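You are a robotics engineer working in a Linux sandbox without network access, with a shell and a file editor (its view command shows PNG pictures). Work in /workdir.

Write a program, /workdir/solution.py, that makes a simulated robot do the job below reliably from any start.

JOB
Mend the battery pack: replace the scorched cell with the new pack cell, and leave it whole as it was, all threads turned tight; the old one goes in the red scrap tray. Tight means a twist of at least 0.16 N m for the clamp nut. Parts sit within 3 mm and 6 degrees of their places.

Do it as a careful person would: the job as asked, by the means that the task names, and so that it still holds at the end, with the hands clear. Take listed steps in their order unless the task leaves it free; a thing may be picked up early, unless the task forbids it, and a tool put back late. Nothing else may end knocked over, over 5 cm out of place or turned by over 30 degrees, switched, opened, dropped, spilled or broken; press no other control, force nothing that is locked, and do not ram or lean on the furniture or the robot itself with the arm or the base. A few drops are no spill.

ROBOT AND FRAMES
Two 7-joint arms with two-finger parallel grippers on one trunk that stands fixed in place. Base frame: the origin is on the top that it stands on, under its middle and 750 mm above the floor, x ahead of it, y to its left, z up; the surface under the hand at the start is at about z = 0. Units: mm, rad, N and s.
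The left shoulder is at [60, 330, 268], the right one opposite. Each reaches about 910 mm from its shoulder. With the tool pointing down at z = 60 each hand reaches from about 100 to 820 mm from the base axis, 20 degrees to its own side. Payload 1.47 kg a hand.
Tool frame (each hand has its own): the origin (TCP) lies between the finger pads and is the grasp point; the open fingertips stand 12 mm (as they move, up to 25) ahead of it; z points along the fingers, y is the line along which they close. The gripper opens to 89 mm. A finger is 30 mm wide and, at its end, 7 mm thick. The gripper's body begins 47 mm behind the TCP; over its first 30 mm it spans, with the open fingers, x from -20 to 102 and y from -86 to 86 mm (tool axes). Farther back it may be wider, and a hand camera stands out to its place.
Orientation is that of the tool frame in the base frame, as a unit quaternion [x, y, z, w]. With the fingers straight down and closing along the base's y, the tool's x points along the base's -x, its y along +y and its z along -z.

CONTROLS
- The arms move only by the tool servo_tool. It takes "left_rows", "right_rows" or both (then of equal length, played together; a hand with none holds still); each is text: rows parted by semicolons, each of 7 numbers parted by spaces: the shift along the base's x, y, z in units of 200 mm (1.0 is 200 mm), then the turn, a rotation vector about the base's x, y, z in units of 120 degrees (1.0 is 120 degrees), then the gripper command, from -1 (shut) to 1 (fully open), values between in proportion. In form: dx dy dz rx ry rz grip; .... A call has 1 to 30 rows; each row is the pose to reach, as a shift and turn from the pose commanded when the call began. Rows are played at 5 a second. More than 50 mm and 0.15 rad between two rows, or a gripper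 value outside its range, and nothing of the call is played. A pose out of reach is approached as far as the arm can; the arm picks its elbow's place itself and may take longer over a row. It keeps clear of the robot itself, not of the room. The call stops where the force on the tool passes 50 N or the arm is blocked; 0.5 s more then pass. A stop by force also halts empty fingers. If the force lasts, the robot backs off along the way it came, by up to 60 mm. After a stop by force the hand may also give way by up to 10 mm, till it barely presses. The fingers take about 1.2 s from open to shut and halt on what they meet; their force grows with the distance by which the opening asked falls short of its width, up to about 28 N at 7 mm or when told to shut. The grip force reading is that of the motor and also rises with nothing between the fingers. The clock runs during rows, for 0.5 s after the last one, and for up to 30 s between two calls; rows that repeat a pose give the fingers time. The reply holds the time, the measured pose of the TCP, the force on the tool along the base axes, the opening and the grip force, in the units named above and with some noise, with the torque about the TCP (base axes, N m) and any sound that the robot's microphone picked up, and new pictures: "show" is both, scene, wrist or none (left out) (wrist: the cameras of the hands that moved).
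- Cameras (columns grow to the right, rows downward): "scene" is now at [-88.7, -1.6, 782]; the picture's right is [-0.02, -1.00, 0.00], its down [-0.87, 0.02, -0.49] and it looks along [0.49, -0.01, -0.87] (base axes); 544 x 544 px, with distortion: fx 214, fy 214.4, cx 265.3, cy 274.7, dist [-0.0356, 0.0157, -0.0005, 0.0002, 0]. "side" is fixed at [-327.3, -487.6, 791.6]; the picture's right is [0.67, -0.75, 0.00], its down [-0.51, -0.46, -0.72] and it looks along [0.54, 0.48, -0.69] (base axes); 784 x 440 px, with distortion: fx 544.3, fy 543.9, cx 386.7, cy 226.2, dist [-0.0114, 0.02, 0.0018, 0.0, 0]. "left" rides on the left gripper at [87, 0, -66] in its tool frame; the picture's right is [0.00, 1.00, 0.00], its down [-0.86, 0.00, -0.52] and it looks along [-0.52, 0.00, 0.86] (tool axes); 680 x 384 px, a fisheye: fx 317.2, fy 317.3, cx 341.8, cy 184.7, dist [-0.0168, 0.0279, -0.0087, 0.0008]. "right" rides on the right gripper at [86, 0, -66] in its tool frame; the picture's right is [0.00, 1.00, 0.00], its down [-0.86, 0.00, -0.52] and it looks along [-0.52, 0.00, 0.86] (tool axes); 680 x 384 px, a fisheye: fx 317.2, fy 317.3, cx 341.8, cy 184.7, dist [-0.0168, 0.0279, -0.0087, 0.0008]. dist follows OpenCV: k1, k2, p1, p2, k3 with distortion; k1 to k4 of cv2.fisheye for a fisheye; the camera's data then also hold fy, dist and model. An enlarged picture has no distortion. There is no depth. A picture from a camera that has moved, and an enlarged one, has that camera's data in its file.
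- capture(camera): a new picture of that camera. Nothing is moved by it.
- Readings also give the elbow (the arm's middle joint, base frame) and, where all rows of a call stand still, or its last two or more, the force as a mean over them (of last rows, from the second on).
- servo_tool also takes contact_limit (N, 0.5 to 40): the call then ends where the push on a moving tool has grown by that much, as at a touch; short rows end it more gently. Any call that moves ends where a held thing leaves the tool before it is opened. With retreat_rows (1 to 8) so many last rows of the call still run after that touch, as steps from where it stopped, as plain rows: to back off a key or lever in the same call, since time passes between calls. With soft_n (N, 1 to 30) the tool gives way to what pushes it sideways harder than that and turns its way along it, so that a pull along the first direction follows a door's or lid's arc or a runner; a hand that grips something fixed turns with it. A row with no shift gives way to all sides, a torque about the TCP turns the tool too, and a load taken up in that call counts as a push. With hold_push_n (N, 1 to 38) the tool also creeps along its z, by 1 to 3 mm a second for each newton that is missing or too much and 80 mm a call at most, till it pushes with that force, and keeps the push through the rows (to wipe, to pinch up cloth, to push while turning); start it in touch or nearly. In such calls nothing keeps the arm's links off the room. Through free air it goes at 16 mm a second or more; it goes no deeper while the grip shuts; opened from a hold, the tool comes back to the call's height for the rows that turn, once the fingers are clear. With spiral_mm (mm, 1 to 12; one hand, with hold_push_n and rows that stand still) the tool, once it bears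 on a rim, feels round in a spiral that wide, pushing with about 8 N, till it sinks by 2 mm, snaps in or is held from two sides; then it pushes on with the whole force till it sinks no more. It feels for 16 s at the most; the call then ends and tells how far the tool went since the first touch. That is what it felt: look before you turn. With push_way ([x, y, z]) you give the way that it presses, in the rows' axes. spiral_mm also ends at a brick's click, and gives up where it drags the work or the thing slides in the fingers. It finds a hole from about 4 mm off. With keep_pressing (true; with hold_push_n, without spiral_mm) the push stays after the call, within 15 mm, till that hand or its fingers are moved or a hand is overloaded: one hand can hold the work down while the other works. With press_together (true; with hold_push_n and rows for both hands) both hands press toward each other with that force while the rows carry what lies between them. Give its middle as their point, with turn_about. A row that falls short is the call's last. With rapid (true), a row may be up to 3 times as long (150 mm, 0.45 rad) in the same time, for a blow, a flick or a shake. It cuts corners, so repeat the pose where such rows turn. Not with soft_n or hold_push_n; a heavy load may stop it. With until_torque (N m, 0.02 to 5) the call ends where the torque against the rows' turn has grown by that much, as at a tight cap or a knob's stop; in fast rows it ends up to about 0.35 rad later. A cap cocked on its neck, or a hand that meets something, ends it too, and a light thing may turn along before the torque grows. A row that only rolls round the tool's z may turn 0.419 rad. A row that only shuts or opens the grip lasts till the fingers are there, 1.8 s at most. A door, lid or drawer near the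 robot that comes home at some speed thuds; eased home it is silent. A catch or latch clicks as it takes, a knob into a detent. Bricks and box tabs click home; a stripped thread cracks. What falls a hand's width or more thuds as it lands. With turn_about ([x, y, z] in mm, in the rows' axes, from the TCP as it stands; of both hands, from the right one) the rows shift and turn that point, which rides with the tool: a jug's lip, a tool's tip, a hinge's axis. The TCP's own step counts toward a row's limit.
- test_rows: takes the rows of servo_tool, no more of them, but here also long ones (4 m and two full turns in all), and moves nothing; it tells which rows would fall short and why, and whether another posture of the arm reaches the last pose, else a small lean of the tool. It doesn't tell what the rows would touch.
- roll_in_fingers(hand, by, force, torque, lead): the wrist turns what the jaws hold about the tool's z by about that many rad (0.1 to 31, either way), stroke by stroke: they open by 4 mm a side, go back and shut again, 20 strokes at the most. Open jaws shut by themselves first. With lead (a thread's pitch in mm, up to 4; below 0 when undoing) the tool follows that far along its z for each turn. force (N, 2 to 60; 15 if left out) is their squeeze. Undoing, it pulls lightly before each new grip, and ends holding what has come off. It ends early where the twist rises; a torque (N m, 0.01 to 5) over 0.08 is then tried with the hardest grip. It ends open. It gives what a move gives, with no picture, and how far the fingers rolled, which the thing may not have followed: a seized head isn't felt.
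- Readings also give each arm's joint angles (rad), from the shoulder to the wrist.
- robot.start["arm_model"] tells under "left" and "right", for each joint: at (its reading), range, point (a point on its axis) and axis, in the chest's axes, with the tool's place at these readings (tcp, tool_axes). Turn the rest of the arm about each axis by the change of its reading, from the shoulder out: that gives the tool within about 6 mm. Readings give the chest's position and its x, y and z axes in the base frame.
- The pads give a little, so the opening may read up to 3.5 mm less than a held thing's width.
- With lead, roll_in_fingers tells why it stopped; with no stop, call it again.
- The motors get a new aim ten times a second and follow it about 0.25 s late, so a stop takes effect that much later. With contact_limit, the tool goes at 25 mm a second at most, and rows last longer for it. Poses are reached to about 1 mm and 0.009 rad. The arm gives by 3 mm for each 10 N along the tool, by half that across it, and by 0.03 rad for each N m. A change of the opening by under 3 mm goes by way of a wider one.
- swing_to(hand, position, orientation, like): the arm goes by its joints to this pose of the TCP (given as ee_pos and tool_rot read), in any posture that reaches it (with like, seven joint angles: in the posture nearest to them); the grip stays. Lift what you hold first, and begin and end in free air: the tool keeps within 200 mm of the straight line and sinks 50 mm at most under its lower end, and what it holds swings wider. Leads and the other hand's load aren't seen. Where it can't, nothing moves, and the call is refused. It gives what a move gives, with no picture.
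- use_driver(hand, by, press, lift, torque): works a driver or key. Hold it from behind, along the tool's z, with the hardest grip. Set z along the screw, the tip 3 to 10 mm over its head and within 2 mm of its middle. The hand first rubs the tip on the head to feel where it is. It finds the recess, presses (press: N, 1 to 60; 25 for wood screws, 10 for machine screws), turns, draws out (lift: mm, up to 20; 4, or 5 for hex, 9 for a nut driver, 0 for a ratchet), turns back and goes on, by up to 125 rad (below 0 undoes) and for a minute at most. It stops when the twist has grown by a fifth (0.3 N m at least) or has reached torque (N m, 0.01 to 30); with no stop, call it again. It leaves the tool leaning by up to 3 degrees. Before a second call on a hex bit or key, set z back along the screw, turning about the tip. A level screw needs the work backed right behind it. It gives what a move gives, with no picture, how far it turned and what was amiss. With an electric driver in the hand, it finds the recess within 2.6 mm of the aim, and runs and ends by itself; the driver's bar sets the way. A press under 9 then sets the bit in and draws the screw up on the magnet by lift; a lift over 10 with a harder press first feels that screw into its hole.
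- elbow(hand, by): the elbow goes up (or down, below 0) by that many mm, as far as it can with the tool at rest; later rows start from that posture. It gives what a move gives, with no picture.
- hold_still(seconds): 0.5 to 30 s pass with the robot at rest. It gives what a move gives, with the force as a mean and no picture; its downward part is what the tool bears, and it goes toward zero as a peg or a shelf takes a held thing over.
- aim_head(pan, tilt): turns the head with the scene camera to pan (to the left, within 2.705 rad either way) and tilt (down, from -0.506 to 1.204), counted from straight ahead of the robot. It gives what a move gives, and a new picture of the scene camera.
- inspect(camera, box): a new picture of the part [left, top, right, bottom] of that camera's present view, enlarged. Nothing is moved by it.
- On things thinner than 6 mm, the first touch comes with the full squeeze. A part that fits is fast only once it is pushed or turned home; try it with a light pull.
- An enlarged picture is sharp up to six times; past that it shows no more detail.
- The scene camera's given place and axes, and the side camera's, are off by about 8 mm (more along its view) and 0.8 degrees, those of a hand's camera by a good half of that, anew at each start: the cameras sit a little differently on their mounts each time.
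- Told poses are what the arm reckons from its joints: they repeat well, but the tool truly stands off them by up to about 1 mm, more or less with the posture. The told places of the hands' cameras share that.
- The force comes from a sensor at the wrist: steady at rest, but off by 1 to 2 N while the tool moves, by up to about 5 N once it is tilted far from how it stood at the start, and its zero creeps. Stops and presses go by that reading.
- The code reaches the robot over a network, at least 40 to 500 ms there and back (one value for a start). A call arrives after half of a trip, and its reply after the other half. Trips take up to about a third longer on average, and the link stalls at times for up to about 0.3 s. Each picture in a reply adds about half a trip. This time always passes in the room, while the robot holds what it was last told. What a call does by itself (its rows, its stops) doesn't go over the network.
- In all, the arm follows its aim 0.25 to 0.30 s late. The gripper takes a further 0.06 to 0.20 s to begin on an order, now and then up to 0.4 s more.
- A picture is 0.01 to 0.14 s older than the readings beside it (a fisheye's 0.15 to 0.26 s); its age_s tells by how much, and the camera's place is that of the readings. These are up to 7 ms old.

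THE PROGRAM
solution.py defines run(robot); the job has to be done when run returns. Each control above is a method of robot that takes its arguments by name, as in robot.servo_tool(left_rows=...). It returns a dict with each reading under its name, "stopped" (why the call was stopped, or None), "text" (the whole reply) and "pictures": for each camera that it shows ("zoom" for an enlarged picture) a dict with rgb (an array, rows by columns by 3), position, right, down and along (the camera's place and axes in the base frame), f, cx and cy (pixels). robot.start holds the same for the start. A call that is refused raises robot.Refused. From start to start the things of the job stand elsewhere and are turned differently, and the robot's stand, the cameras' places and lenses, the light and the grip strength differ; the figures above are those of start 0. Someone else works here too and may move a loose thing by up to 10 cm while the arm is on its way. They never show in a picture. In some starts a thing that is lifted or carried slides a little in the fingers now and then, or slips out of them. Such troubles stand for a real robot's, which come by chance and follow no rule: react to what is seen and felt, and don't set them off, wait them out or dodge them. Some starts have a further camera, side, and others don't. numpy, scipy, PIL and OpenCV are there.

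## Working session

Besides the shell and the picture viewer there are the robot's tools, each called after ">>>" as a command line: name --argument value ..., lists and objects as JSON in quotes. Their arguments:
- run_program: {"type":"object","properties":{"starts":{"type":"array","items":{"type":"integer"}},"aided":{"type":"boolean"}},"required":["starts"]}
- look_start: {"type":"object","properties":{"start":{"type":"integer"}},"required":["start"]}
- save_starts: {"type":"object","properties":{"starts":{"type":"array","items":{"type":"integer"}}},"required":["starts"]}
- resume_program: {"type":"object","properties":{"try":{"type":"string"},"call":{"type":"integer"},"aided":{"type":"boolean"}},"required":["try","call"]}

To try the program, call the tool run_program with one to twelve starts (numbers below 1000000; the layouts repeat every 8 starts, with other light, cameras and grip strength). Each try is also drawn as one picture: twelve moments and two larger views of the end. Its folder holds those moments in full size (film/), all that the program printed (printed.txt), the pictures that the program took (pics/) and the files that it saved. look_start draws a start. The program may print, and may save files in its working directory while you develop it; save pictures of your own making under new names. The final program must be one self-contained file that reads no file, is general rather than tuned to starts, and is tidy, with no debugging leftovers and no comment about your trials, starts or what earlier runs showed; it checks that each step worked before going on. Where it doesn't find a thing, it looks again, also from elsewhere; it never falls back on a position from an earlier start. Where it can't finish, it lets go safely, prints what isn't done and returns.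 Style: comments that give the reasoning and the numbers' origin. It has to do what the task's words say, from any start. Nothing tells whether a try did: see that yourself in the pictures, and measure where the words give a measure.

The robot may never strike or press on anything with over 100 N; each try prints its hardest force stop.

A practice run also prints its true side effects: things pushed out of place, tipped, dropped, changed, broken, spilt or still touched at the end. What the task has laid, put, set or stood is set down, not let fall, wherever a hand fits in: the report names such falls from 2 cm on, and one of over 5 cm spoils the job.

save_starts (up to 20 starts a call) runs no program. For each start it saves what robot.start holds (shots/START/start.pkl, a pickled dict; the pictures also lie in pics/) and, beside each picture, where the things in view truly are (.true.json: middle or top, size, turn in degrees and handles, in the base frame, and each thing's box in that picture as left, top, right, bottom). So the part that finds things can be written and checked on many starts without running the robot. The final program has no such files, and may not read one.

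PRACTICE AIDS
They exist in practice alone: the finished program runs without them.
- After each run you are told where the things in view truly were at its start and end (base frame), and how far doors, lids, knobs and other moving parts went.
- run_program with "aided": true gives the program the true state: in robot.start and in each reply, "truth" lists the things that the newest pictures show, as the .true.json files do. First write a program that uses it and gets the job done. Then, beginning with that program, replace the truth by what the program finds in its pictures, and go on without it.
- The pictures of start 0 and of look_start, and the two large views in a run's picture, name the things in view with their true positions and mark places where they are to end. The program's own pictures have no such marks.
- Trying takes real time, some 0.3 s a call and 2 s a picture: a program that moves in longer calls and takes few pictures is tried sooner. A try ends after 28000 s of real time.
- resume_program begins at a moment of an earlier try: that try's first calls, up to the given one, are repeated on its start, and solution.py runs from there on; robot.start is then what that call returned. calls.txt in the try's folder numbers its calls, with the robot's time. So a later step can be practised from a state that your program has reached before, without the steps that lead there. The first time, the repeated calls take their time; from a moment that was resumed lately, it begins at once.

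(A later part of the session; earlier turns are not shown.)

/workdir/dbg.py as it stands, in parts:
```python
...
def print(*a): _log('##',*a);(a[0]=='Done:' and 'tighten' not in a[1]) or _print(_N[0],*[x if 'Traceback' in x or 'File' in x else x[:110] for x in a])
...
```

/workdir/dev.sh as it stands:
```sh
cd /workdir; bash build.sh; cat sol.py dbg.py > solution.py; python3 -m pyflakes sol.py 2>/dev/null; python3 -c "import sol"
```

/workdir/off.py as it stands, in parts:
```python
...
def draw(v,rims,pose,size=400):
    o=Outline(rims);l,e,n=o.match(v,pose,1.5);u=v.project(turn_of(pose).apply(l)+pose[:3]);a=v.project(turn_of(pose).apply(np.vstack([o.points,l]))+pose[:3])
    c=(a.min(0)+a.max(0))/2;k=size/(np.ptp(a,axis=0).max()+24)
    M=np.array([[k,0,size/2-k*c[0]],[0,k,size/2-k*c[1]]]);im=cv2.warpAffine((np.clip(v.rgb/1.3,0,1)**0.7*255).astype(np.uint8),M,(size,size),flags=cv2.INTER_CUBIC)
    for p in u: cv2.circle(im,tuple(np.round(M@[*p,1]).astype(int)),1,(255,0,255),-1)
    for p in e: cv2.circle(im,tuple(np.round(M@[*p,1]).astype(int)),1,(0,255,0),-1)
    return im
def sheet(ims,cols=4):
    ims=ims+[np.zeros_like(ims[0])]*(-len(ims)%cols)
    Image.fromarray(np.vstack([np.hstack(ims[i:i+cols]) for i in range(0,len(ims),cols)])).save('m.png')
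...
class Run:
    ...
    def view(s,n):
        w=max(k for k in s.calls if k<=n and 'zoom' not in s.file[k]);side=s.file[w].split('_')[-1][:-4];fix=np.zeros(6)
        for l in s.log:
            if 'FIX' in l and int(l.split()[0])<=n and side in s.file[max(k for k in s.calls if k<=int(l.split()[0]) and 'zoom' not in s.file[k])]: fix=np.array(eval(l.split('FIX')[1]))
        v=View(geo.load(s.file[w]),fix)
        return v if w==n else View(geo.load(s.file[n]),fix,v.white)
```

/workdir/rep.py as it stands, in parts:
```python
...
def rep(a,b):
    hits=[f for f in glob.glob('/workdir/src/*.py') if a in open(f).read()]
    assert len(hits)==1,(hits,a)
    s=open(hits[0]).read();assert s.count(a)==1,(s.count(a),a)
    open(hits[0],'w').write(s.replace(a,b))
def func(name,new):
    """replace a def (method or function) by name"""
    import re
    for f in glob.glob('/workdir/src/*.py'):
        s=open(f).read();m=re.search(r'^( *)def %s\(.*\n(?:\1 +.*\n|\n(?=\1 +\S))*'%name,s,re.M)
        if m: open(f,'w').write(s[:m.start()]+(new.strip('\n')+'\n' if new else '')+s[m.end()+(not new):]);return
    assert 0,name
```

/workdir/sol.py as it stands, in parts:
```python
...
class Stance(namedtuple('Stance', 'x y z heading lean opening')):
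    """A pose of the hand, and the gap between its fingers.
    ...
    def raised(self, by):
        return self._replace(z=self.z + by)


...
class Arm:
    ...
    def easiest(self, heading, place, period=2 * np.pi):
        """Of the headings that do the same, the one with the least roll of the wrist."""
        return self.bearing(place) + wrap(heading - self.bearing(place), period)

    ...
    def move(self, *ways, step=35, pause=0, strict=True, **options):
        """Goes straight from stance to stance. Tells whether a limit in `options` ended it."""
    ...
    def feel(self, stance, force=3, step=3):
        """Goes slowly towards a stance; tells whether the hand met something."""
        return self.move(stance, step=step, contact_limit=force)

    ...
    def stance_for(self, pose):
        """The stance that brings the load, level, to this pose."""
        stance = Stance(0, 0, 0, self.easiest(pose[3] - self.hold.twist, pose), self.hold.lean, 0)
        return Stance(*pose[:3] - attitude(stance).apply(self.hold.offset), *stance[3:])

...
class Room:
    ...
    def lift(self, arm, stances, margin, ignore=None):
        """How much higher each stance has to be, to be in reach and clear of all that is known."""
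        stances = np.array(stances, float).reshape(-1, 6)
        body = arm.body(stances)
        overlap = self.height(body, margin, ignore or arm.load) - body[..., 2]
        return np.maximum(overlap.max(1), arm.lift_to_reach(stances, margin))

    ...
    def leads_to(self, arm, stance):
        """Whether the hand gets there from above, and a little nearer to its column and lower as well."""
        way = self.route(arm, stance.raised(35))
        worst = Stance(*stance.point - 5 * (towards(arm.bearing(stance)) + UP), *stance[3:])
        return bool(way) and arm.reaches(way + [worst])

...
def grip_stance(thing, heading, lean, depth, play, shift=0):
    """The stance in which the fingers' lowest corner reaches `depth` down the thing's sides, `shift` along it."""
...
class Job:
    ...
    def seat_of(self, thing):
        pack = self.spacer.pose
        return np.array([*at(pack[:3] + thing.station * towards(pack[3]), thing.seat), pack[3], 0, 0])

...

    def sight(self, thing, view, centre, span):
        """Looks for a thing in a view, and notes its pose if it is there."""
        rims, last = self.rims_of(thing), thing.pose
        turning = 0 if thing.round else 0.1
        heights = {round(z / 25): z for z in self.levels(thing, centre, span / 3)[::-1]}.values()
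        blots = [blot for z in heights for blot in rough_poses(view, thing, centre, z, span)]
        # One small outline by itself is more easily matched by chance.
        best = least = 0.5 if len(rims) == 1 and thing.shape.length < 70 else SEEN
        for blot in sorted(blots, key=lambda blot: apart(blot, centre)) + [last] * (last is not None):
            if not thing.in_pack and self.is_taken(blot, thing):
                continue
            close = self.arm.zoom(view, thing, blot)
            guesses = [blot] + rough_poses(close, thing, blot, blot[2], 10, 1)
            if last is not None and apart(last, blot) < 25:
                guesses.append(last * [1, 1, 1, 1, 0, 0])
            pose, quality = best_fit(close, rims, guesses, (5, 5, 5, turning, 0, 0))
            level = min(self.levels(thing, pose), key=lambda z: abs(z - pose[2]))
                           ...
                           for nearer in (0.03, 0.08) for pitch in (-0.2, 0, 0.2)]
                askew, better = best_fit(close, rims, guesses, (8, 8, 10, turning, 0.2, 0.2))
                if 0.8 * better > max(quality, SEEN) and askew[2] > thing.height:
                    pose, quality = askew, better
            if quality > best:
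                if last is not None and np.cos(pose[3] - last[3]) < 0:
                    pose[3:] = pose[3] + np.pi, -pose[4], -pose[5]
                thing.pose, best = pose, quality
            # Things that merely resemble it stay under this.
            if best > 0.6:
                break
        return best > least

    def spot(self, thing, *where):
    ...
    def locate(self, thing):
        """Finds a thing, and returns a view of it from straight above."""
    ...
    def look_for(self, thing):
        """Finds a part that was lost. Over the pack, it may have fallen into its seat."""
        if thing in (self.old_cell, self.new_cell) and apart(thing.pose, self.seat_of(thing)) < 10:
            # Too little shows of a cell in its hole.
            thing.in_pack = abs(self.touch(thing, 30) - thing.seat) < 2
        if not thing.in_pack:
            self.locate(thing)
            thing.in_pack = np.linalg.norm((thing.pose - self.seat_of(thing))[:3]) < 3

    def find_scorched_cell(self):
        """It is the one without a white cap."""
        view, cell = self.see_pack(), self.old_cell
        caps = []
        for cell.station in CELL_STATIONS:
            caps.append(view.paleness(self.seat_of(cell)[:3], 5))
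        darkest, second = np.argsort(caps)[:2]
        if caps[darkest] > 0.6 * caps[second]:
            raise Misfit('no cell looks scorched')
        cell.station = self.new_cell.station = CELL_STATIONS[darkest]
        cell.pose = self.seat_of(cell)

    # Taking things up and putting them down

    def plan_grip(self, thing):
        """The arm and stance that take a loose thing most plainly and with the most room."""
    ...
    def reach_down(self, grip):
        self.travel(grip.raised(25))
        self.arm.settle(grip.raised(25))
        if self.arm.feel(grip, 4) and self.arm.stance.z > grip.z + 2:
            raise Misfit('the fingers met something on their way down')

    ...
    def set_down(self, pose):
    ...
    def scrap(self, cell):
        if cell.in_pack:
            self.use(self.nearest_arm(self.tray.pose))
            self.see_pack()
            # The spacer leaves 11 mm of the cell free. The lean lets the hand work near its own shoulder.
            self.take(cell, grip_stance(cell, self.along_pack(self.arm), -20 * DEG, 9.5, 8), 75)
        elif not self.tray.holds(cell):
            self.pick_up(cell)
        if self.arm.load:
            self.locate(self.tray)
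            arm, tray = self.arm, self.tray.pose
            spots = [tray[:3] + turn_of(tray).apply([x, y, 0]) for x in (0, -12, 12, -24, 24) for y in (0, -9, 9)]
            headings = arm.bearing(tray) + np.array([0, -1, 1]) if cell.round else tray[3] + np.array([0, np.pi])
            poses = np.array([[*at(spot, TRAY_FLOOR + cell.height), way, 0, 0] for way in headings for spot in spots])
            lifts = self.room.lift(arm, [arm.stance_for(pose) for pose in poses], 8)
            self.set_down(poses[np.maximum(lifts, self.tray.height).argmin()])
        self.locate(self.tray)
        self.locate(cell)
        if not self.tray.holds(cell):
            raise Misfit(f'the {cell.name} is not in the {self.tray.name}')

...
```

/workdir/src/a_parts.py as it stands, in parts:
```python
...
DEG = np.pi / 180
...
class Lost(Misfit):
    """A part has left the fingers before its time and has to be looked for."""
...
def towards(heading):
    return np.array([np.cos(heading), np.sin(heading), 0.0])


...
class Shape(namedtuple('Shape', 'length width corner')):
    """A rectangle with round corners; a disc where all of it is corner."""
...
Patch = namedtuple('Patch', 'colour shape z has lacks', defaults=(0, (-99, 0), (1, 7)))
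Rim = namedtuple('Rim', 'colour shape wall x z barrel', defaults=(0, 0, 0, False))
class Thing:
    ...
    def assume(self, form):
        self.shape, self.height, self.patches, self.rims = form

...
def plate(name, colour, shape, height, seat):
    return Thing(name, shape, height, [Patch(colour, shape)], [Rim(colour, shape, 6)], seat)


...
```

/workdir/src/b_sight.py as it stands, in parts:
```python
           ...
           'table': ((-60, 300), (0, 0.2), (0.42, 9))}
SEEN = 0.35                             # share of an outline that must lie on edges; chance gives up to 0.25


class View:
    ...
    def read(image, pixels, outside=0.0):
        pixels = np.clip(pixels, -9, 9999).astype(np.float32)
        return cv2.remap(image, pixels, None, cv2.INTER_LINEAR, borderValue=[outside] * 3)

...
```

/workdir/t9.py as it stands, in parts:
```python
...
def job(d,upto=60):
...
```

```bash
cd /workdir; for f in rep.py lg.sh off.py t9.py res.py x6.py inj.py plans.py dbg.py; do echo "=== $f"; cat $f; done; grep -n -A12 "self.barrel" src_bak38/b_sight.py
```

```text
=== rep.py
import glob
def rep(a,b):
    hits=[f for f in glob.glob('/workdir/src/*.py') if a in open(f).read()]
    assert len(hits)==1,(hits,a)
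    s=open(hits[0]).read();assert s.count(a)==1,(s.count(a),a)
    open(hits[0],'w').write(s.replace(a,b))
def func(name,new):
    """replace a def (method or function) by name"""
    import re
    for f in glob.glob('/workdir/src/*.py'):
        s=open(f).read();m=re.search(r'^( *)def %s\(.*\n(?:\1 +.*\n|\n(?=\1 +\S))*'%name,s,re.M)
        if m: open(f,'w').write(s[:m.start()]+(new.strip('\n')+'\n' if new else '')+s[m.end()+(not new):]);return
    assert 0,name
=== lg.sh
# lg.sh dir [from] [to] : condensed log
awk -v a=${2:-0} -v b=${3:-9999} '$1>=a && $1<=b' $1/log.txt | sed 's/ q \[[^]]*\]//; s/: the force on the tool changed.*/ touch/; s/new\///g' | grep -v "capture$\|inspect$" | cut -c1-200
=== off.py
import glob,sys,time,json,numpy as np,cv2
from PIL import Image
import geo
from sol import *
np.set_printoptions(precision=2,suppress=True,linewidth=200)
def pics(s,tag): return [geo.load(f) for f in sorted(glob.glob(f'runs/016_start{s}/v???_{tag}.png'))]
def true(c,name,near=None):
    ts=[t for t in c['truth'] if t['name']==name];near=c['tcp'] if near is None else near
    t=min(ts,key=lambda t:np.linalg.norm(np.array(t['centre'])-near));return np.array([*t['centre'][:2],t['foot_top_z'][1]-2*(name=='protection board'),t['yaw']*DEG,0,0])
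def diff(p,t): return np.r_[p[:3]-t[:3],wrap(p[3]-t[3],np.pi)/DEG,p[4:]/DEG]
def draw(v,rims,pose,size=400):
    o=Outline(rims);l,e,n=o.match(v,pose,1.5);u=v.project(turn_of(pose).apply(l)+pose[:3]);a=v.project(turn_of(pose).apply(np.vstack([o.points,l]))+pose[:3])
    c=(a.min(0)+a.max(0))/2;k=size/(np.ptp(a,axis=0).max()+24)
    M=np.array([[k,0,size/2-k*c[0]],[0,k,size/2-k*c[1]]]);im=cv2.warpAffine((np.clip(v.rgb/1.3,0,1)**0.7*255).astype(np.uint8),M,(size,size),flags=cv2.INTER_CUBIC)
    for p in u: cv2.circle(im,tuple(np.round(M@[*p,1]).astype(int)),1,(255,0,255),-1)
    for p in e: cv2.circle(im,tuple(np.round(M@[*p,1]).astype(int)),1,(0,255,0),-1)
    return im
def sheet(ims,cols=4):
    ims=ims+[np.zeros_like(ims[0])]*(-len(ims)%cols)
    Image.fromarray(np.vstack([np.hstack(ims[i:i+cols]) for i in range(0,len(ims),cols)])).save('m.png')
import re
class Run:
    def __init__(s,d):
        s.d=d;s.log=open(d+'/log.txt').read().split('\n');files=[f for f in sorted(glob.glob(d+'/pics/*.png'),key=lambda f:int(f.split('/')[-1].split('_')[0])) if '/000_' not in f]
        s.calls=[int(l.split()[0]) for l in s.log if l.endswith(('capture','inspect','aim_head'))];s.file=dict(zip(s.calls,files))
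    def view(s,n):
        w=max(k for k in s.calls if k<=n and 'zoom' not in s.file[k]);side=s.file[w].split('_')[-1][:-4];fix=np.zeros(6)
        for l in s.log:
            if 'FIX' in l and int(l.split()[0])<=n and side in s.file[max(k for k in s.calls if k<=int(l.split()[0]) and 'zoom' not in s.file[k])]: fix=np.array(eval(l.split('FIX')[1]))
        v=View(geo.load(s.file[w]),fix)
        return v if w==n else View(geo.load(s.file[n]),fix,v.white)
=== t9.py
from off import *
import pickle,re
class R: start=pickle.load(open('shots/0/start.pkl','rb'))
def vec(s): return np.array(s.split(']')[0].split(),float)
def job(d,upto=60):
    r=Run(d);log='\n'.join(r.log);j=Job(R);j.room.drawing=np.array([float(x) for x in re.findall(r'LEAFLET \[(.*)\]',log)[-1].split()])-[70.5,100]
    for side,l in zip(('left','right'),[l for l in r.log if l.endswith('survey/look capture')]): j.room.surveys[side]=r.view(int(l.split()[0]))
    p=vec([l for l in r.log if 'MOUNT' in l][-1].split('[')[1]);j.place_pack([*p[:3],p[3]*DEG,0,0])
    for l in r.log:
        if ' SIGHT ' in l and '[' in l and int(l.split()[0])<=upto:
            t=[t for t in j.room.things if t.name==l.split('SIGHT ')[1].split(' [')[0]][0];p=vec(l.split('[')[1]);t.pose=np.array([*p[:3],p[3]*DEG,p[4]*DEG,0]);t.in_pack=t.in_pack and p[2]==t.seat
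    for a in j.arms: a.aim=a.rest;a.reaches=lambda s:True
    return r,j
if __name__=='__main__':
  for s in range(48,56):
    r,j=job(f'runs/029_start{s}');a=j.arm=j.arms[1];out=[];t0=time.time()
    for t in j.nuts+j.plates[::-1]:
        a.load=t;t.in_pack=False;a.hold=Hold(np.array([0,0,26.-t.height]),0,0);t.pose=j.room.parking_place(a,[p for p in j.plates if p.in_pack]);out.append('%s %d,%d,%d'%(t.name[-3:],*t.pose[:2],t.pose[3]/DEG))
    a.load=None;a=j.arms[0];a.load=j.new_cell
    for lean in (0,55):
        a.hold=Hold(np.array([0,0,10.]),0,lean*DEG)
        try: p=j.room.parking_place(a,[]);out.append('cell %d,%d,%d'%(*p[:2],p[3]/DEG))
        except Stuck: out.append('none')
    print(s,' | '.join(out),'%.0fs'%(time.time()-t0))
  r,j=job('runs/029_start52',335);b=j.plates[2];j.arm=a=j.arms[1];b.pose=np.array([338,-389,8,-1.08,0,0])
  for w,z in ((340,341),(344,345),(348,349)):
    a.zoom=lambda *k:r.view(z);print(j.sight(b,r.view(w),b.pose,110),b.pose[:3],b.pose[3:]/DEG)
  g=j.plan_grip(b)[1];print(g.point,np.array(g[3:5])/DEG,g[5])
=== res.py

# ---- practice only: rebuild the state of an earlier try
def restore(robot,d,upto,side):
    import sys,re,glob;sys.path.insert(0,'/workdir');import off
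    r=off.Run('/workdir/runs/'+d);log='\n'.join(r.log);j=Job(robot);vec=lambda s:np.array(s.split(']')[0].split(),float)
    j.room.drawing=np.array([float(x) for x in re.findall(r'LEAFLET \[(.*)\]',log)[-1].split()])-[70.5,100]
    for s,l in zip(('left','right'),[l for l in r.log if l.endswith('survey/look capture')]): j.room.surveys[s]=r.view(int(l.split()[0]))
    M=[l for l in r.log if 'MOUNT' in l]
    for a,l in zip(j.arms,M): a.fix=np.array(eval(l.split('FIX')[1]))
    p=vec(M[-1].split('[')[1]);j.place_pack([*p[:3],p[3]*DEG,0,0])
    for l in r.log:
        if ' SIGHT ' in l and '[' in l and int(l.split()[0])<=upto:
            t=[t for t in j.room.things if t.name==l.split('SIGHT ')[1].split(' [')[0]][0];p=vec(l.split('[')[1]);t.pose=np.array([*p[:3],p[3]*DEG,p[4]*DEG,0]);t.in_pack=p[2]==t.seat
            if t.in_pack: j.place_pack(t.pose)
        if ' TOUCH ' in l and 'nut' in l: j.tight_top.setdefault(j.nuts['right' in l],float(l.split()[-1]))
    j.arm=j.arms[side]
    for a in j.arms:
        a.stance=a.aim=a.aim._replace(heading=a.easiest(a.aim.heading,a.aim))
    return j
=== x6.py
def _run(robot):
    d='030_start61' if robot.start['left_ee_pos'][1]>200 else '030_start60'
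    j=restore(robot,d,254 if '61' in d else 296,0);a=j.arm;c=j.new_cell;c.station=-13;c.pose[:2]=100,-100
    try: j.persist(j.install,c)
    except Stuck as e: print(str(e))
=== inj.py

# ---- fault injection (practice only)
import os as _os
_PLAN=[]
_travel=Job.travel
def _travel2(s,goal):
    a=s.arm
    if a.load and _PLAN and a.load.name==_PLAN[0][0] and apart(a.aim,goal)>60:
        if _PLAN[0][1]>0: _PLAN[0][1]-=1
        else:
            f=_PLAN.pop(0)[2];way=s.room.route(a,goal);P=np.array(way)
            k=int(f);end=Stance(*(P[k]+(f-k)*(P[min(k+1,3)]-P[k])));_log('## INJECT',a.load.name,_p(end))
            play=a.play
            def p2(rows,o):
                if np.allclose(rows[-1][:5],end[:5]): rows=rows[:-3]+[r._replace(opening=a.load.shape.width+5) for r in rows[-3:]]+[rows[-1]._replace(opening=a.load.shape.width+5)]*3
                return play(rows,o)
            a.play=p2
            try: a.move(*way[:k+1],end)
            finally: del a.play
            a.set_opening(0)
    return _travel(s,goal)
Job.travel=_travel2
_run2=run
def run(robot):
    key=tuple(np.round(robot.start['left_ee_pos']).astype(int).tolist());_log('KEY',key,_os.getcwd())
    t=[t for t in robot.start['truth'] if t['name']=='red scrap tray'][0]['top']
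    lay=int(np.argmin([apart(t,p) for p in ((200,-357),(189,-347),(210,-329),(204,-347),(183,-311),(225,-331),(200,-299),(223,-371))]))
    _PLAN.extend(map(list,PLANS[lay]));_run2(robot)
=== plans.py
PLANS={0:[('scorched cell',0,2.5)],1:[('scorched cell',0,1.3)],2:[('scorched cell',0,2.0)],3:[('scorched cell',0,1.6)]}
=== dbg.py


# ---- development log (not part of the program)
import time as _time, sys as _sys, pickle as _pickle
np.set_printoptions(precision=1,suppress=True,linewidth=220)
_LOG=open('log.txt','w');_N=[0,0.0];_TRUTH={}
def _log(*a): _LOG.write(' '.join(' '.join(str(x).split()) for x in (_N[0],'t%.0f'%_N[1],*a))+'\n');_LOG.flush()
_print=print
def print(*a): _log('##',*a);(a[0]=='Done:' and 'tighten' not in a[1]) or _print(_N[0],*[x if 'Traceback' in x or 'File' in x else x[:110] for x in a])
def _p(p): return np.r_[p[:3],np.array(p[3:5])/DEG]
class _Robot:
    def __init__(s,r): s.r=r;s.start=r.start;s.Refused=r.Refused
    def __getattr__(s,k):
        def f(**kw):
            r=getattr(s.r,k)(**kw);_N[0]+=1;_N[1]=r.get('time',_N[1])
            if r.get('truth'): _TRUTH['t']=r['truth']
            side=kw.get('hand') or ('left' if 'left_rows' in kw else 'right' if 'right_rows' in kw else None)
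            st=[];fr=_sys._getframe(1)
            while fr and fr.f_code.co_name not in('persist','run'): st.append(fr.f_code.co_name);fr=fr.f_back
            st='/'.join(x for x in st[::-1] if x not in('play','move'))
            if side and k!='test_rows': _log(st,side[0],np.array(r[side+'_ee_pos']),'f',np.array(r.get(side+'_mean force') or r[side+'_force']),'tq',r[side+'_torque'][2],'w',r[side+'_gripper_width'],'g',r[side+'_grasp_force'],'q',np.array(r[side+'_joint angles']),(r['stopped'] or '')[:110],[l for l in r['text'].split('\n') if not l.startswith(('left','right','chest','head','time','stopped'))] or '')
            else: _log(st,k+(' '+r['text'][:110] if k=='test_rows' else ''))
            return r
        return f
_NAMES={'lid':'pack lid','bus bar':'copper bus bar','left nut':'clamp nut','right nut':'clamp nut','new cell':'pack cell','spacer':'cell spacer','red tray':'red scrap tray'}
def _err(thing,pose):
    ts=[t for t in _TRUTH.get('t',[]) if t['name']==_NAMES.get(thing.name,thing.name)]
    if not ts: return ''
    c=lambda t:np.array([*t.get('centre',t.get('top'))[:2],t.get('foot_top_z',[0,26])[1]])
    t=min(ts,key=lambda t:np.linalg.norm(c(t)-pose[:3]));return 'ERR %s %.1f tilt %s'%(pose[:3]-c(t),0 if thing.round else wrap(pose[3]-t['yaw']*DEG,np.pi)/DEG,t.get('tilt'))
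_Q=[]
def _wrap(owner,name,after):
    old=owner[name] if isinstance(owner,dict) else getattr(owner,name)
    def new(*a,**k):
        r=old(*a,**k);after(r,*a);return r
    owner.__setitem__(name,new) if isinstance(owner,dict) else setattr(owner,name,new)
def _qs():
    s=' '.join('%.2f'%q for q in (_Q if len(_Q)<9 else _Q[:1]+[max(_Q[1:])]+_Q[-3:]));_Q.clear();return s
_wrap(globals(),'fit_pose',lambda r,*a:_Q.append(r[1]))
_wrap(globals(),'mounting',lambda r,*a:_log('  MOUNT',_p(r[0]),r[1][:3]/DEG,r[1][3:],'q %.2f'%r[2],_qs(),'FIX',r[1].round(5).tolist()))
_wrap(Job,'sight',lambda r,s,t,*a:_log('  SIGHT',t.name,r and _p(t.pose),_qs(),r and _err(t,t.pose)))
_wrap(Job,'measure_hold',lambda r,s:_log('  HOLD',s.arm.load.name,s.arm.hold.offset,np.array(s.arm.hold[1:])/DEG,_qs(),_err(s.arm.load,s.arm.load_pose())))
_mh=Job.measure_hold
def _mh2(s):
    a=s.arm;p=a.load_pose();t=a.load;r=_mh(s);_log('  PRIOR',t.name,_err(t,p));return r
Job.measure_hold=_mh2
_wrap(Job,'touch',lambda r,s,t,*a:_log('  TOUCH',t.name,'%.1f'%r))
_wrap(Job,'calibrate',lambda r,s:_log('  LEAFLET',s.room.drawing+[70.5,100]))
_wrap(Room,'route',lambda r,*a:r and apart(r[0],r[-1])>40 and _log('  ROUTE',*[_p(x).round() for x in r[:3]]))
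_run=run
def run(robot):
    try: _run(_Robot(robot))
    except Exception:
        import traceback;print(traceback.format_exc()[-1500:])
129:        self.barrel = rims[0].barrel
130-
131-    def match(self, view, pose, reach):
132-        """Looks across the outline, `reach` mm either way, for the edge of the face.
133-
134-        Returns the matched points (in the thing's frame), their edges in the
135-        picture, and the edges' normals in mm per pixel.
136-        """
137-        turn = turn_of(pose)
138-        # Where a wall faces the camera, the colour ends at its foot.
139-        eye = turn.inv().apply(view.origin - pose[:3])
140-        facing = np.sum((eye - self.points) * self.normals, 1) > 0
141-        local = self.points - np.outer(self.walls * facing, UP)
142:        if self.barrel:
143-            # A cylinder is as wide from every side, and its ends arch towards the camera. The skin
144-            # covers a cell's foot as well, so the colour arches the other way if that is in view.
145-            x, y, z = local.T
146-            arched = np.c_[x, y, np.sqrt(np.abs(z ** 2 - y ** 2)) * np.where((eye[0] < x) & (x < 0), -1, 1)]
147-            local = Rotation.from_euler('x', np.arctan2(-eye[1], eye[2])).apply(arched) + np.outer(z, UP)
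148-        world = turn.apply(local) + pose[:3]
149-        pixels = view.project(world)
150-        tangent = view.project(world + 0.1 * turn.apply(np.cross(UP, self.normals))) - pixels
151-        normal = tangent[:, ::-1] * [-1, 1] / (np.linalg.norm(tangent, axis=1, keepdims=True) + 1e-12)
152-        normal *= np.sign(np.sum(normal * (view.project(world + turn.apply(self.normals)) - pixels), 1))[:, None]
153-        scale = view.lens['f'] / np.linalg.norm(world - view.origin, axis=1)
154-
```

```bash
cd /workdir; bash lg.sh runs/039_start59 195 300 | cut -c1-200; ls runs/039_start59 runs/039_start59/film
```

```text
195 t508 SIGHT bus bar [109.4 -9.1 81. 90.4 0. ] 0.94 0.94 0.94 0.95 ERR [-0.6 -1.1 0. ] 0.4 tilt 0
196 t512 take_off/take/reach_down/_travel2/travel r [109.4 -9.4 125.9] f [-0.3 -0. -0.1] tq 0.01 w 26.0 g 0.1  
197 t513 take_off/take/reach_down/settle r [109.4 -9.3 126. ] f [-0.3 -0.2 0.2] tq 0.0 w 26.0 g 0.0  
198 t516 take_off/take/reach_down/feel r [109.6 -9.2 101. ] f [-0.1 0.1 0. ] tq 0.01 w 26.0 g 0.0  
199 t518 take_off/take/grasp/set_opening r [109.5 -9.2 101.1] f [-0.5 -0.3 0.2] tq 0.02 w 17.9 g 27.9  
200 t520 take_off/take/lift_load/lift_out r [109.4 -9.2 102.6] f [-0.3 -0.3 -1.1] tq 0.0 w 17.9 g 28.0  
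201 t521 take_off/take/lift_load/lift_out r [109.5 -9.5 105.3] f [-0.3 -0.4 -1.1] tq 0.0 w 17.9 g 27.5  
202 t524 take_off/take/lift_load/lift_out r [109.1 -8.9 156.1] f [-0.2 -0.4 -1.2] tq -0.01 w 17.9 g 28.0  
202 t524 ROUTE [109. -9. 172. 90. 0.] [ 151. -170. 172. 0. 0.] [ 312. -330. 172. -90. 0.]
203 t524 take_off/park/parking_place/<genexpr>/leads_to/reaches test_rows every row is in reach
203 t524 ROUTE [109. -9. 172. 90. 0.] [ 151. -170. 172. 0. 0.] [ 312. -330. 172. -90. 0.]
204 t533 take_off/park/set_down/_travel2/travel r [ 312.4 -329.4 89.5] f [-0.2 -0.2 0. ] tq 0.0 w 0.0 g 20.4  ['heard: thud']
204 t533 ## Trying again: the bus bar slipped out of the fingers
205 t534 back_off/set_opening r [ 311.8 -329.4 89. ] f [-0.3 -0.4 0.2] tq 0.0 w 8.1 g 0.1  
206 t537 back_off r [ 311.9 -329.6 128.9] f [-0.2 -0.5 -0.1] tq -0.01 w 8.1 g 0.1  
207 t539 look_for/locate/lookouts/_travel2/travel r [ 312.9 -329.5 159.6] f [-0.3 -0.4 0.3] tq 0.0 w 38.1 g 0.1  
210 t539 SIGHT bus bar [ 336.4 -334.3 6. 267.4 -0. ] 0.41 0.44 0.28 0.25 0.25 ERR [ 6.4 0.7 -12. ] 0.4 tilt 90
211 t543 look_for/locate/_travel2/travel r [ 336.6 -334.1 96.1] f [ 0.4 -0.3 -0.1] tq 0.01 w 38.1 g 0.0  
214 t543 SIGHT bus bar [ 335.1 -334.3 12.2 267.4 -0. ] 0.36 0.44 0.34 0.36 0.26 ERR [ 5.1 0.7 -5.8] 0.4 tilt 90
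215 t548 take_off/pick_up/locate/lookouts/_travel2/travel r [ 335.1 -334.3 102.3] f [-0.2 -0.4 0.2] tq 0.0 w 38.1 g 0.0  
218 t548 SIGHT bus bar [ 335.4 -334.7 16.3 267.4 -0. ] 0.40 0.43 0.35 0.36 0.27 ERR [ 5.4 0.3 -1.7] 0.4 tilt 90
219 t548 take_off/pick_up/plan_grip/leads_to/reaches test_rows every row is in reach
220 t553 take_off/pick_up/_travel2/travel r [ 335.2 -334.2 70.9] f [-0.1 -0.5 0.2] tq 0.01 w 31.9 g 0.0  
223 t553 SIGHT bus bar [ 335.3 -334.7 16.9 267.4 -0. ] 0.39 0.44 0.39 0.36 0.25 ERR [ 5.3 0.3 -1.1] 0.4 tilt 90
224 t558 take_off/pick_up/take/reach_down/_travel2/travel r [ 335.5 -334.1 61.8] f [-0.2 -0.4 0.3] tq 0.0 w 31.9 g 0.1  
225 t559 take_off/pick_up/take/reach_down/settle r [ 335.6 -334.1 61.8] f [-0.2 -0.3 0.3] tq 0.01 w 31.9 g 0.1  
226 t561 take_off/pick_up/take/reach_down/settle r [ 335.7 -335.1 63. ] f [-0.3 -0.3 0.2] tq 0.0 w 31.9 g 0.1  
227 t564 take_off/pick_up/take/reach_down/feel r [ 335.6 -334.9 37.8] f [-0.2 -0.4 0.6] tq 0.0 w 31.9 g 0.0  
228 t566 take_off/pick_up/take/grasp/set_opening r [ 335.3 -335. 38.2] f [-0.8 -0.3 1.5] tq 0.02 w 6.4 g 27.7  
228 t566 ## Trying again: the fingers did not close on the bus bar
229 t567 back_off/set_opening r [ 334.9 -335.3 37.1] f [-0.5 -0.3 1.1] tq 0.01 w 14.0 g 0.1  
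230 t570 back_off r [ 334.9 -335.1 77.7] f [-0.2 -0.4 0.4] tq 0.0 w 14.0 g 0.1  
231 t572 take_off/pick_up/locate/lookouts/_travel2/travel r [ 335.2 -334.9 107. ] f [-0.5 -0.3 0.6] tq 0.0 w 38.1 g 0.1  
234 t572 SIGHT bus bar [ 338.6 -334.9 16.3 267.3 -0. ] 0.39 0.45 0.35 0.34 0.26 ERR [ 5.6 0.1 -1.7] 0.3 tilt 90
235 t572 take_off/pick_up/plan_grip/leads_to/reaches test_rows every row is in reach
236 t577 take_off/pick_up/_travel2/travel r [ 338.3 -335.1 72.2] f [-0.1 -0.5 0.3] tq 0.0 w 31.6 g 0.0  
239 t577 SIGHT bus bar [ 338.7 -334.9 16.7 267.4 -0. ] 0.41 0.43 0.41 0.36 0.26 ERR [ 5.7 0.1 -1.3] 0.4 tilt 90
240 t581 take_off/pick_up/take/reach_down/_travel2/travel r [ 338.5 -335.3 62.9] f [-0.1 -0.3 0.4] tq 0.0 w 31.6 g 0.1  
241 t583 take_off/pick_up/take/reach_down/settle r [ 338.5 -335.3 62.9] f [-0.2 -0.3 0.3] tq 0.0 w 31.6 g 0.0  
242 t584 take_off/pick_up/take/reach_down/settle r [ 338.8 -335.1 61.4] f [-0.3 -0.4 0.4] tq 0.0 w 31.6 g 0.0  
243 t587 take_off/pick_up/take/reach_down/feel r [ 338.7 -334.8 36.7] f [-0.4 -0.4 0. ] tq 0.01 w 31.6 g 0.1  
244 t589 take_off/pick_up/take/grasp/set_opening r [ 339. -335. 37.1] f [-0.8 -0.3 1.5] tq -0.04 w 5.9 g 26.9  
244 t589 ## Trying again: the fingers did not close on the bus bar
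245 t591 back_off/set_opening r [ 339.2 -335. 36.3] f [-0.4 -0.3 0.8] tq 0.0 w 14.0 g 0.0  
246 t593 back_off r [ 338.7 -334.7 76.3] f [-0.4 -0.2 -0.1] tq -0.01 w 14.0 g 0.0  
247 t595 take_off/pick_up/locate/lookouts/_travel2/travel r [ 338.5 -334.6 106.2] f [-0.6 -0.3 0.3] tq 0.0 w 38.1 g 0.0  
250 t595 SIGHT bus bar [ 333.4 -334.8 16.7 267.3 -0. ] 0.39 0.44 0.33 0.02 0.00 ERR [-6.6 0.2 -1.3] 0.3 tilt 90
251 t595 take_off/pick_up/plan_grip/leads_to/reaches test_rows every row is in reach
252 t600 take_off/pick_up/_travel2/travel r [ 333.2 -335.1 71.4] f [-0.1 -0.2 0.1] tq 0.0 w 31.6 g 0.0  
255 t600 SIGHT bus bar [ 333.3 -334.7 16.7 267.3 -0. ] 0.40 0.43 0.40 0.38 0.26 ERR [-6.7 0.3 -1.3] 0.3 tilt 90
256 t605 take_off/pick_up/take/reach_down/_travel2/travel r [ 333.4 -335. 61.5] f [-0.4 -0.2 0.3] tq 0.0 w 31.6 g 0.0  
257 t606 take_off/pick_up/take/reach_down/settle r [ 333.5 -335. 61.6] f [-0.4 -0.2 0.3] tq 0.0 w 31.6 g 0.0  
258 t609 take_off/pick_up/take/reach_down/feel r [ 333.4 -334.9 36.2] f [-0.2 -0.2 0.2] tq 0.0 w 31.6 g 0.0  
259 t611 take_off/pick_up/take/grasp/set_opening r [ 333.6 -334.8 37.2] f [ 0. -0.1 1.4] tq -0.04 w 5.9 g 27.1  
259 t611 ## Trying again: the fingers did not close on the bus bar
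260 t613 back_off/set_opening r [ 333.2 -334.9 36.1] f [-0.5 -0.2 1.4] tq 0.0 w 14.0 g 0.0  
261 t615 back_off r [ 333.4 -334.9 76.4] f [-0.3 -0.3 0.3] tq 0.0 w 14.0 g 0.1  
262 t617 take_off/pick_up/locate/lookouts/_travel2/travel r [ 333.2 -335.1 105.9] f [-0.6 -0.3 0.3] tq -0.01 w 38.1 g 0.1  
265 t617 SIGHT bus bar [ 327.7 -334. 7.4 267.4 7.1] 0.40 0.45 0.00 0.03 0.00 ERR [ -6.3 1. -10.6] 0.4 tilt 90
266 t617 take_off/pick_up/plan_grip/leads_to/reaches test_rows every row is in reach
267 t622 take_off/pick_up/_travel2/travel r [ 327.2 -333.8 61.9] f [ 0.1 -0.2 -0. ] tq 0.0 w 24.9 g 0.1  
270 t622 SIGHT bus bar [ 328.5 -333.5 6. 267.8 7.1] 0.40 0.44 0.32 0.36 0.33 ERR [ -5.5 1.5 -12. ] 0.8 tilt 90
271 t627 take_off/pick_up/take/reach_down/_travel2/travel r [ 328.5 -333.9 50.9] f [-0.2 -0.2 0.2] tq 0.0 w 24.9 g 0.1  
272 t628 take_off/pick_up/take/reach_down/settle r [ 328.6 -334. 51. ] f [-0.3 -0.1 0.2] tq -0.01 w 24.9 g 0.1  
273 t630 take_off/pick_up/take/reach_down/settle r [ 328.5 -332.9 51. ] f [-0.2 -0.2 0.2] tq -0.01 w 24.9 g 0.1  
274 t633 take_off/pick_up/take/reach_down/feel r [ 328.9 -333.1 26. ] f [-0.3 -0.2 0.2] tq 0.0 w 24.9 g 0.0  
275 t635 take_off/pick_up/take/grasp/set_opening r [ 329. -333.1 26.1] f [-0.1 -0.2 0.4] tq 0.03 w 5.9 g 27.6  
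275 t635 ## Trying again: the fingers did not close on the bus bar
275 t635 ## Giving up: it did not work in 5 attempts
275 t635 ## Not done: taking off the bus bar; finding the scorched cell; putting the scorched cell in the red tray; fitting the new cell; fitting the bus bar; fitting the pressure pad; fitting the pro
276 t636 finish/back_off/set_opening r [ 328.9 -333.1 26. ] f [-0.2 -0.1 0.2] tq 0.0 w 14.0 g 0.1  
277 t639 finish/back_off r [ 328.4 -332.8 65.9] f [-0.2 0. -0.1] tq 0.0 w 14.0 g 0.1  
278 t643 finish/_travel2/travel r [ 329.7 -329.6 399.6] f [-0.6 -0.1 0.3] tq -0.01 w 59.9 g 0.0  
runs/039_start59:
calls.txt
film
film.png
log.txt
pics
printed.txt
solution.py

runs/039_start59/film:
00_0s.png
01_18s.png
02_44s.png
03_83s.png
04_110s.png
05_149s.png
06_196s.png
07_247s.png
08_318s.png
09_442s.png
10_546s.png
11_643s.png
```

```bash
cd /workdir; cp -r src src_bak39; cat > e.py <<'EOF'
from rep import *
rep('''    return Thing(name, shape, height, [Patch(colour, shape)], [Rim(colour, shape, 6)], seat)
''','''    thing = Thing(name, shape, height, [Patch(colour, shape)], [Rim(colour, shape, 6)], seat)
    edge = Shape(shape.length, height, 1)
    thing.forms.append((edge, shape.width, [Patch(colour, edge, -3, lacks=(9, 15))], [Rim(colour, edge, shape.width)]))
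    return thing
''')
rep('''            # A cylinder is as wide from every side, and its ends arch towards the camera.
            x, y, z = local.T
            arched = np.c_[x, y, np.sqrt(np.abs(z ** 2 - y ** 2))]
''','''            # A cylinder is as wide from every side. Its ends arch towards the camera, or away if they face it.
            x, y, z = local.T
            arched = np.c_[x, y, np.sqrt(np.abs(z ** 2 - y ** 2)) * np.where(x * eye[0] > x * x, -1, 1)]
''')
rep('''SEEN = 0.35                             # share of an outline that must lie on edges; chance gives up to 0.25
''','''SEEN = 0.35                             # share of an outline that must lie on edges; chance gives up to 0.25
SURE = 0.6                              # what merely resembles the thing stays under this share
''')
rep('''    def sight(self, thing, view, centre, span):
        """Looks for a thing in a view, and notes its pose if it is there."""
''','''    def sight(self, thing, view, centre, span, least=0):
        """Looks for a thing in a view. Notes its pose and returns how well it fits, or 0 if it is not there."""
''')
rep('''        best = least = 0.5 if len(rims) == 1 and thing.shape.length < 70 else SEEN
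''','''        best = least = max(least, 0.5 if len(rims) == 1 and thing.shape.length < 70 else SEEN)
''')
rep('''            # Things that merely resemble it stay under this.
            if best > 0.6:
                break
        return best > least
''','''            if best > SURE:
                break
        return best if best > least else 0
''')
func('spot','''
    def spot(self, thing, view, centre, span):
        """As `sight`, for a thing that may have fallen over. It takes the form that fits best."""
        best, found = 0, thing.forms[0]
        for form in thing.forms:
            thing.assume(form)
            quality = self.sight(thing, view, centre, span, best)
            if quality:
                best, found = quality, form
            if best > SURE or thing.in_pack:
                break
        thing.assume(found)
        return best
''')
rep('''        if not thing.in_pack:
            self.locate(thing)
            thing.in_pack = np.linalg.norm((thing.pose - self.seat_of(thing))[:3]) < 3
''','''        if not thing.in_pack:
            dropped = thing.pose
            self.locate(thing)
            if thing in self.plates and thing.height > thing.shape.width:
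                self.lay_flat(thing, dropped)
            thing.in_pack = np.linalg.norm((thing.pose - self.seat_of(thing))[:3]) < 3

    def lay_flat(self, plate, dropped):
        """A plate that has bounced onto its edge is tipped back the way it came, which brings its top up again."""
        arm, across = self.arm, towards(plate.pose[3] + np.pi / 2)
        across *= 1 if across @ (dropped - plate.pose)[:3] > 0 else -1
        astride = grip_stance(plate, arm.easiest(plate.pose[3], plate.pose, np.pi), 0, 4, 30)
        self.reach_down(astride)
        arm.feel(Stance(*astride.point + (15 + 0.6 * plate.height) * across, *astride[3:]), 4, step=2)
        arm.move(arm.aim.raised(30), step=10)
        self.locate(plate)
        if plate.height > plate.shape.width:
            raise Lost(plate, 'still stands on its edge')
''')
rep('''            lifts = self.room.lift(arm, [arm.stance_for(pose) for pose in poses], 8)
            self.set_down(poses[np.maximum(lifts, self.tray.height).argmin()])
''','''            lifts = self.room.lift(arm, [arm.stance_for(pose) for pose in poses], 8)
            poses = poses[np.argsort(np.maximum(lifts, self.tray.height), kind='stable')]
            self.set_down(next((pose for pose in poses if self.room.leads_to(arm, arm.stance_for(pose))), poses[0]))
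''')
EOF
python3 e.py; bash dev.sh
cat > t19.py <<'EOF'
from t9 import *
r,j=job('runs/039_start59',204);b=j.plates[0];j.arm=a=j.arms[1];b.in_pack=False;b.pose=np.array([312,-329,60,-1.57,0,0])
ims=[]
for w in (209,213,217,222,233,264):
    a.zoom=lambda *k:r.view(w+1);q=j.spot(b,r.view(w),b.pose,110);print(w,q,b.height,b.pose[:3],b.pose[3:]/DEG);ims.append(draw(r.view(w+1),b.rims,b.pose))
for s in (57,58):
    print('\n'.join(l[:150] for l in open(f'runs/039_start{s}/log.txt').read().split('\n') if 'SIGHT scorched' in l))
sheet(ims,3)
EOF
python3 t19.py
```

```text
209 0.6190476190476191 18 [ 330.01 -334.07   18.  ] [267.44  -0.    -0.  ]
213 0.375 6 [ 323.34 -323.02    6.  ] [267.27  -0.    -0.  ]
217 0.7380952380952381 18 [ 329.41 -334.27   18.  ] [267.28  -0.    -0.  ]
222 0.5595238095238095 18 [ 329.31 -333.98   18.  ] [267.17  -0.    -0.  ]
233 0.8214285714285714 18 [ 332.61 -336.32   18.  ] [267.3  -0.   -0. ]
264 0.8571428571428571 18 [ 333.52 -336.77   18.  ] [267.33  -0.    -0.  ]
234 t471 SIGHT scorched cell False 0.12 0.29 0.17 0.00 0.00 False
235 t471 SIGHT scorched cell [ 140.4 -194.3 18. 60.5 0. ] 0.92 0.89 0.92 ERR [ 0.4 1.7 -3. ] -89.5 tilt 90
241 t474 SIGHT scorched cell False 0.21 0.27 0.17 0.21 0.17 False
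242 t474 SIGHT scorched cell [ 140.2 -194.2 18. 60.3 0. ] 0.83 0.86 0.83 0.88 ERR [ 0.2 1.8 -3. ] -89.7 tilt 90
248 t477 SIGHT scorched cell False 0.23 0.29 0.29 0.29 0.29 False
249 t477 SIGHT scorched cell [ 140.2 -194.2 18. 60.2 0. ] 0.81 0.80 0.81 0.88 ERR [ 0.2 1.8 -3. ] -89.8 tilt 90
256 t481 SIGHT scorched cell [ 149.1 -183.9 20.8 61.2 -9.9] 0.44 0.59 0.45 0.55 0.36 ERR [ 9.1 12.1 -0.2] -88.8 tilt 90
264 t487 SIGHT scorched cell False 0.15 0.27 0.21 0.27 0.17 False
265 t487 SIGHT scorched cell [ 140.2 -194.6 18. 60.4 0. ] 0.81 0.81 0.36 0.88 ERR [ 0.2 1.4 -3. ] -89.6 tilt 90
271 t490 SIGHT scorched cell False 0.15 0.29 0.19 0.21 0.19 False
272 t490 SIGHT scorched cell [ 140.2 -194.6 18. 60.4 0. ] 0.83 0.80 0.81 0.83 ERR [ 0.2 1.4 -3. ] -89.6 tilt 90
279 t494 SIGHT scorched cell [ 146.7 -186.3 21.2 60.3 -0.9] 0.39 0.56 0.48 0.36 0.42 ERR [6.7 9.7 0.2] -89.7 tilt 90
287 t500 SIGHT scorched cell False 0.29 0.31 0.19 0.29 0.27 False
288 t500 SIGHT scorched cell [ 140.3 -194.6 18. 60.4 0. ] 0.80 0.80 0.52 0.80 ERR [ 0.3 1.4 -3. ] -89.6 tilt 90
294 t502 SIGHT scorched cell False 0.23 0.27 0.21 0.17 0.21 False
295 t502 SIGHT scorched cell [ 140.2 -194.2 18. 60.2 0. ] 0.80 0.78 0.81 0.84 ERR [ 0.2 1.8 -3. ] -89.8 tilt 90
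302 t506 SIGHT scorched cell [ 145.1 -187. 21. 61.7 -14.4] 0.44 0.56 0.44 0.55 0.50 ERR [ 5.1 9. -0. ] -88.3 tilt 90
310 t512 SIGHT scorched cell False 0.31 0.33 0.15 0.33 0.23 False
311 t512 SIGHT scorched cell [ 140.3 -194.4 18. 60.2 0. ] 0.78 0.78 0.52 0.80 ERR [ 0.3 1.6 -3. ] -89.8 tilt 90
318 t516 SIGHT scorched cell [ 145.3 -185.7 21.1 60.4 0.7] 0.41 0.56 0.44 0.42 0.39 ERR [ 5.3 10.3 0.1] -89.6 tilt 90
235 t576 SIGHT scorched cell False 0.19 0.31 0.31 0.10 0.06 False
236 t576 SIGHT scorched cell False 0.16 0.09 0.14 0.16 0.08 0.12 0.19 0.19 False
242 t583 SIGHT scorched cell False 0.23 0.27 0.17 0.00 0.00 False
246 t583 SIGHT scorched cell False 0.31 0.50 0.00 0.00 0.00 False
252 t593 SIGHT scorched cell False 0.25 0.25 0.19 0.08 0.06 False
256 t593 SIGHT scorched cell False 0.22 0.50 0.14 0.14 0.09 False
262 t602 SIGHT scorched cell False 0.15 0.25 0.23 0.00 0.00 False
263 t602 SIGHT scorched cell [ 238.3 -479.3 18. 8.6 0. ] 0.75 0.75 0.73 ERR [-0.7 -0.3 -4. ] 89.6 tilt 90
269 t612 SIGHT scorched cell False 0.27 0.31 0.17 0.23 0.17 False
270 t612 SIGHT scorched cell [ 237.9 -479.1 18. 8.9 0. ] 0.69 0.69 0.67 0.72 ERR [-1.1 -0.1 -4. ] 89.9 tilt 90
276 t618 SIGHT scorched cell False 0.23 0.33 0.17 0.25 0.17 False
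277 t618 SIGHT scorched cell [ 237.9 -479.1 18. 9. 0. ] 0.73 0.73 0.67 0.73 ERR [-1.1 -0.1 -4. ] -90.0 tilt 90
284 t626 SIGHT scorched cell [ 237.4 -479.4 18. 8.5 0. ] 0.33 0.69 0.39 0.64 0.66 ERR [-1.6 -0.4 -4. ] 89.5 tilt 90
322 t703 SIGHT scorched cell False 0.23 0.35 0.25 0.35 0.10 False
323 t703 SIGHT scorched cell [ 349.1 -461.8 18. 90. 0. ] 0.56 0.78 0.69 0.73 0.78 ERR [ 0.1 -0.8 -4. ] 90.0 tilt 90
330 t710 SIGHT scorched cell False 0.59 0.62 0.53 0.62 0.62 False
338 t720 SIGHT scorched cell False 0.29 0.27 0.19 0.21 0.19 False
339 t720 SIGHT scorched cell [ 348.9 -461.7 18. 90. 0. ] 0.47 0.80 0.66 0.77 0.78 ERR [-0.1 -0.7 -4. ] -90.0 tilt 90
346 t727 SIGHT scorched cell [ 349.4 -460.8 18. 90.8 0. ] 0.55 0.72 0.48 0.61 0.64 ERR [ 0.4 0.2 -4. ] -89.2 tilt 90
374 t776 SIGHT scorched cell False 0.31 0.35 0.25 0.23 0.23 False
375 t776 SIGHT scorched cell [ 229.7 -304.9 22. 74.5 0. ] 0.66 0.75 0.72 0.73 0.75 ERR [-0.3 -0.9 -4. ] -89.5 tilt 90
```

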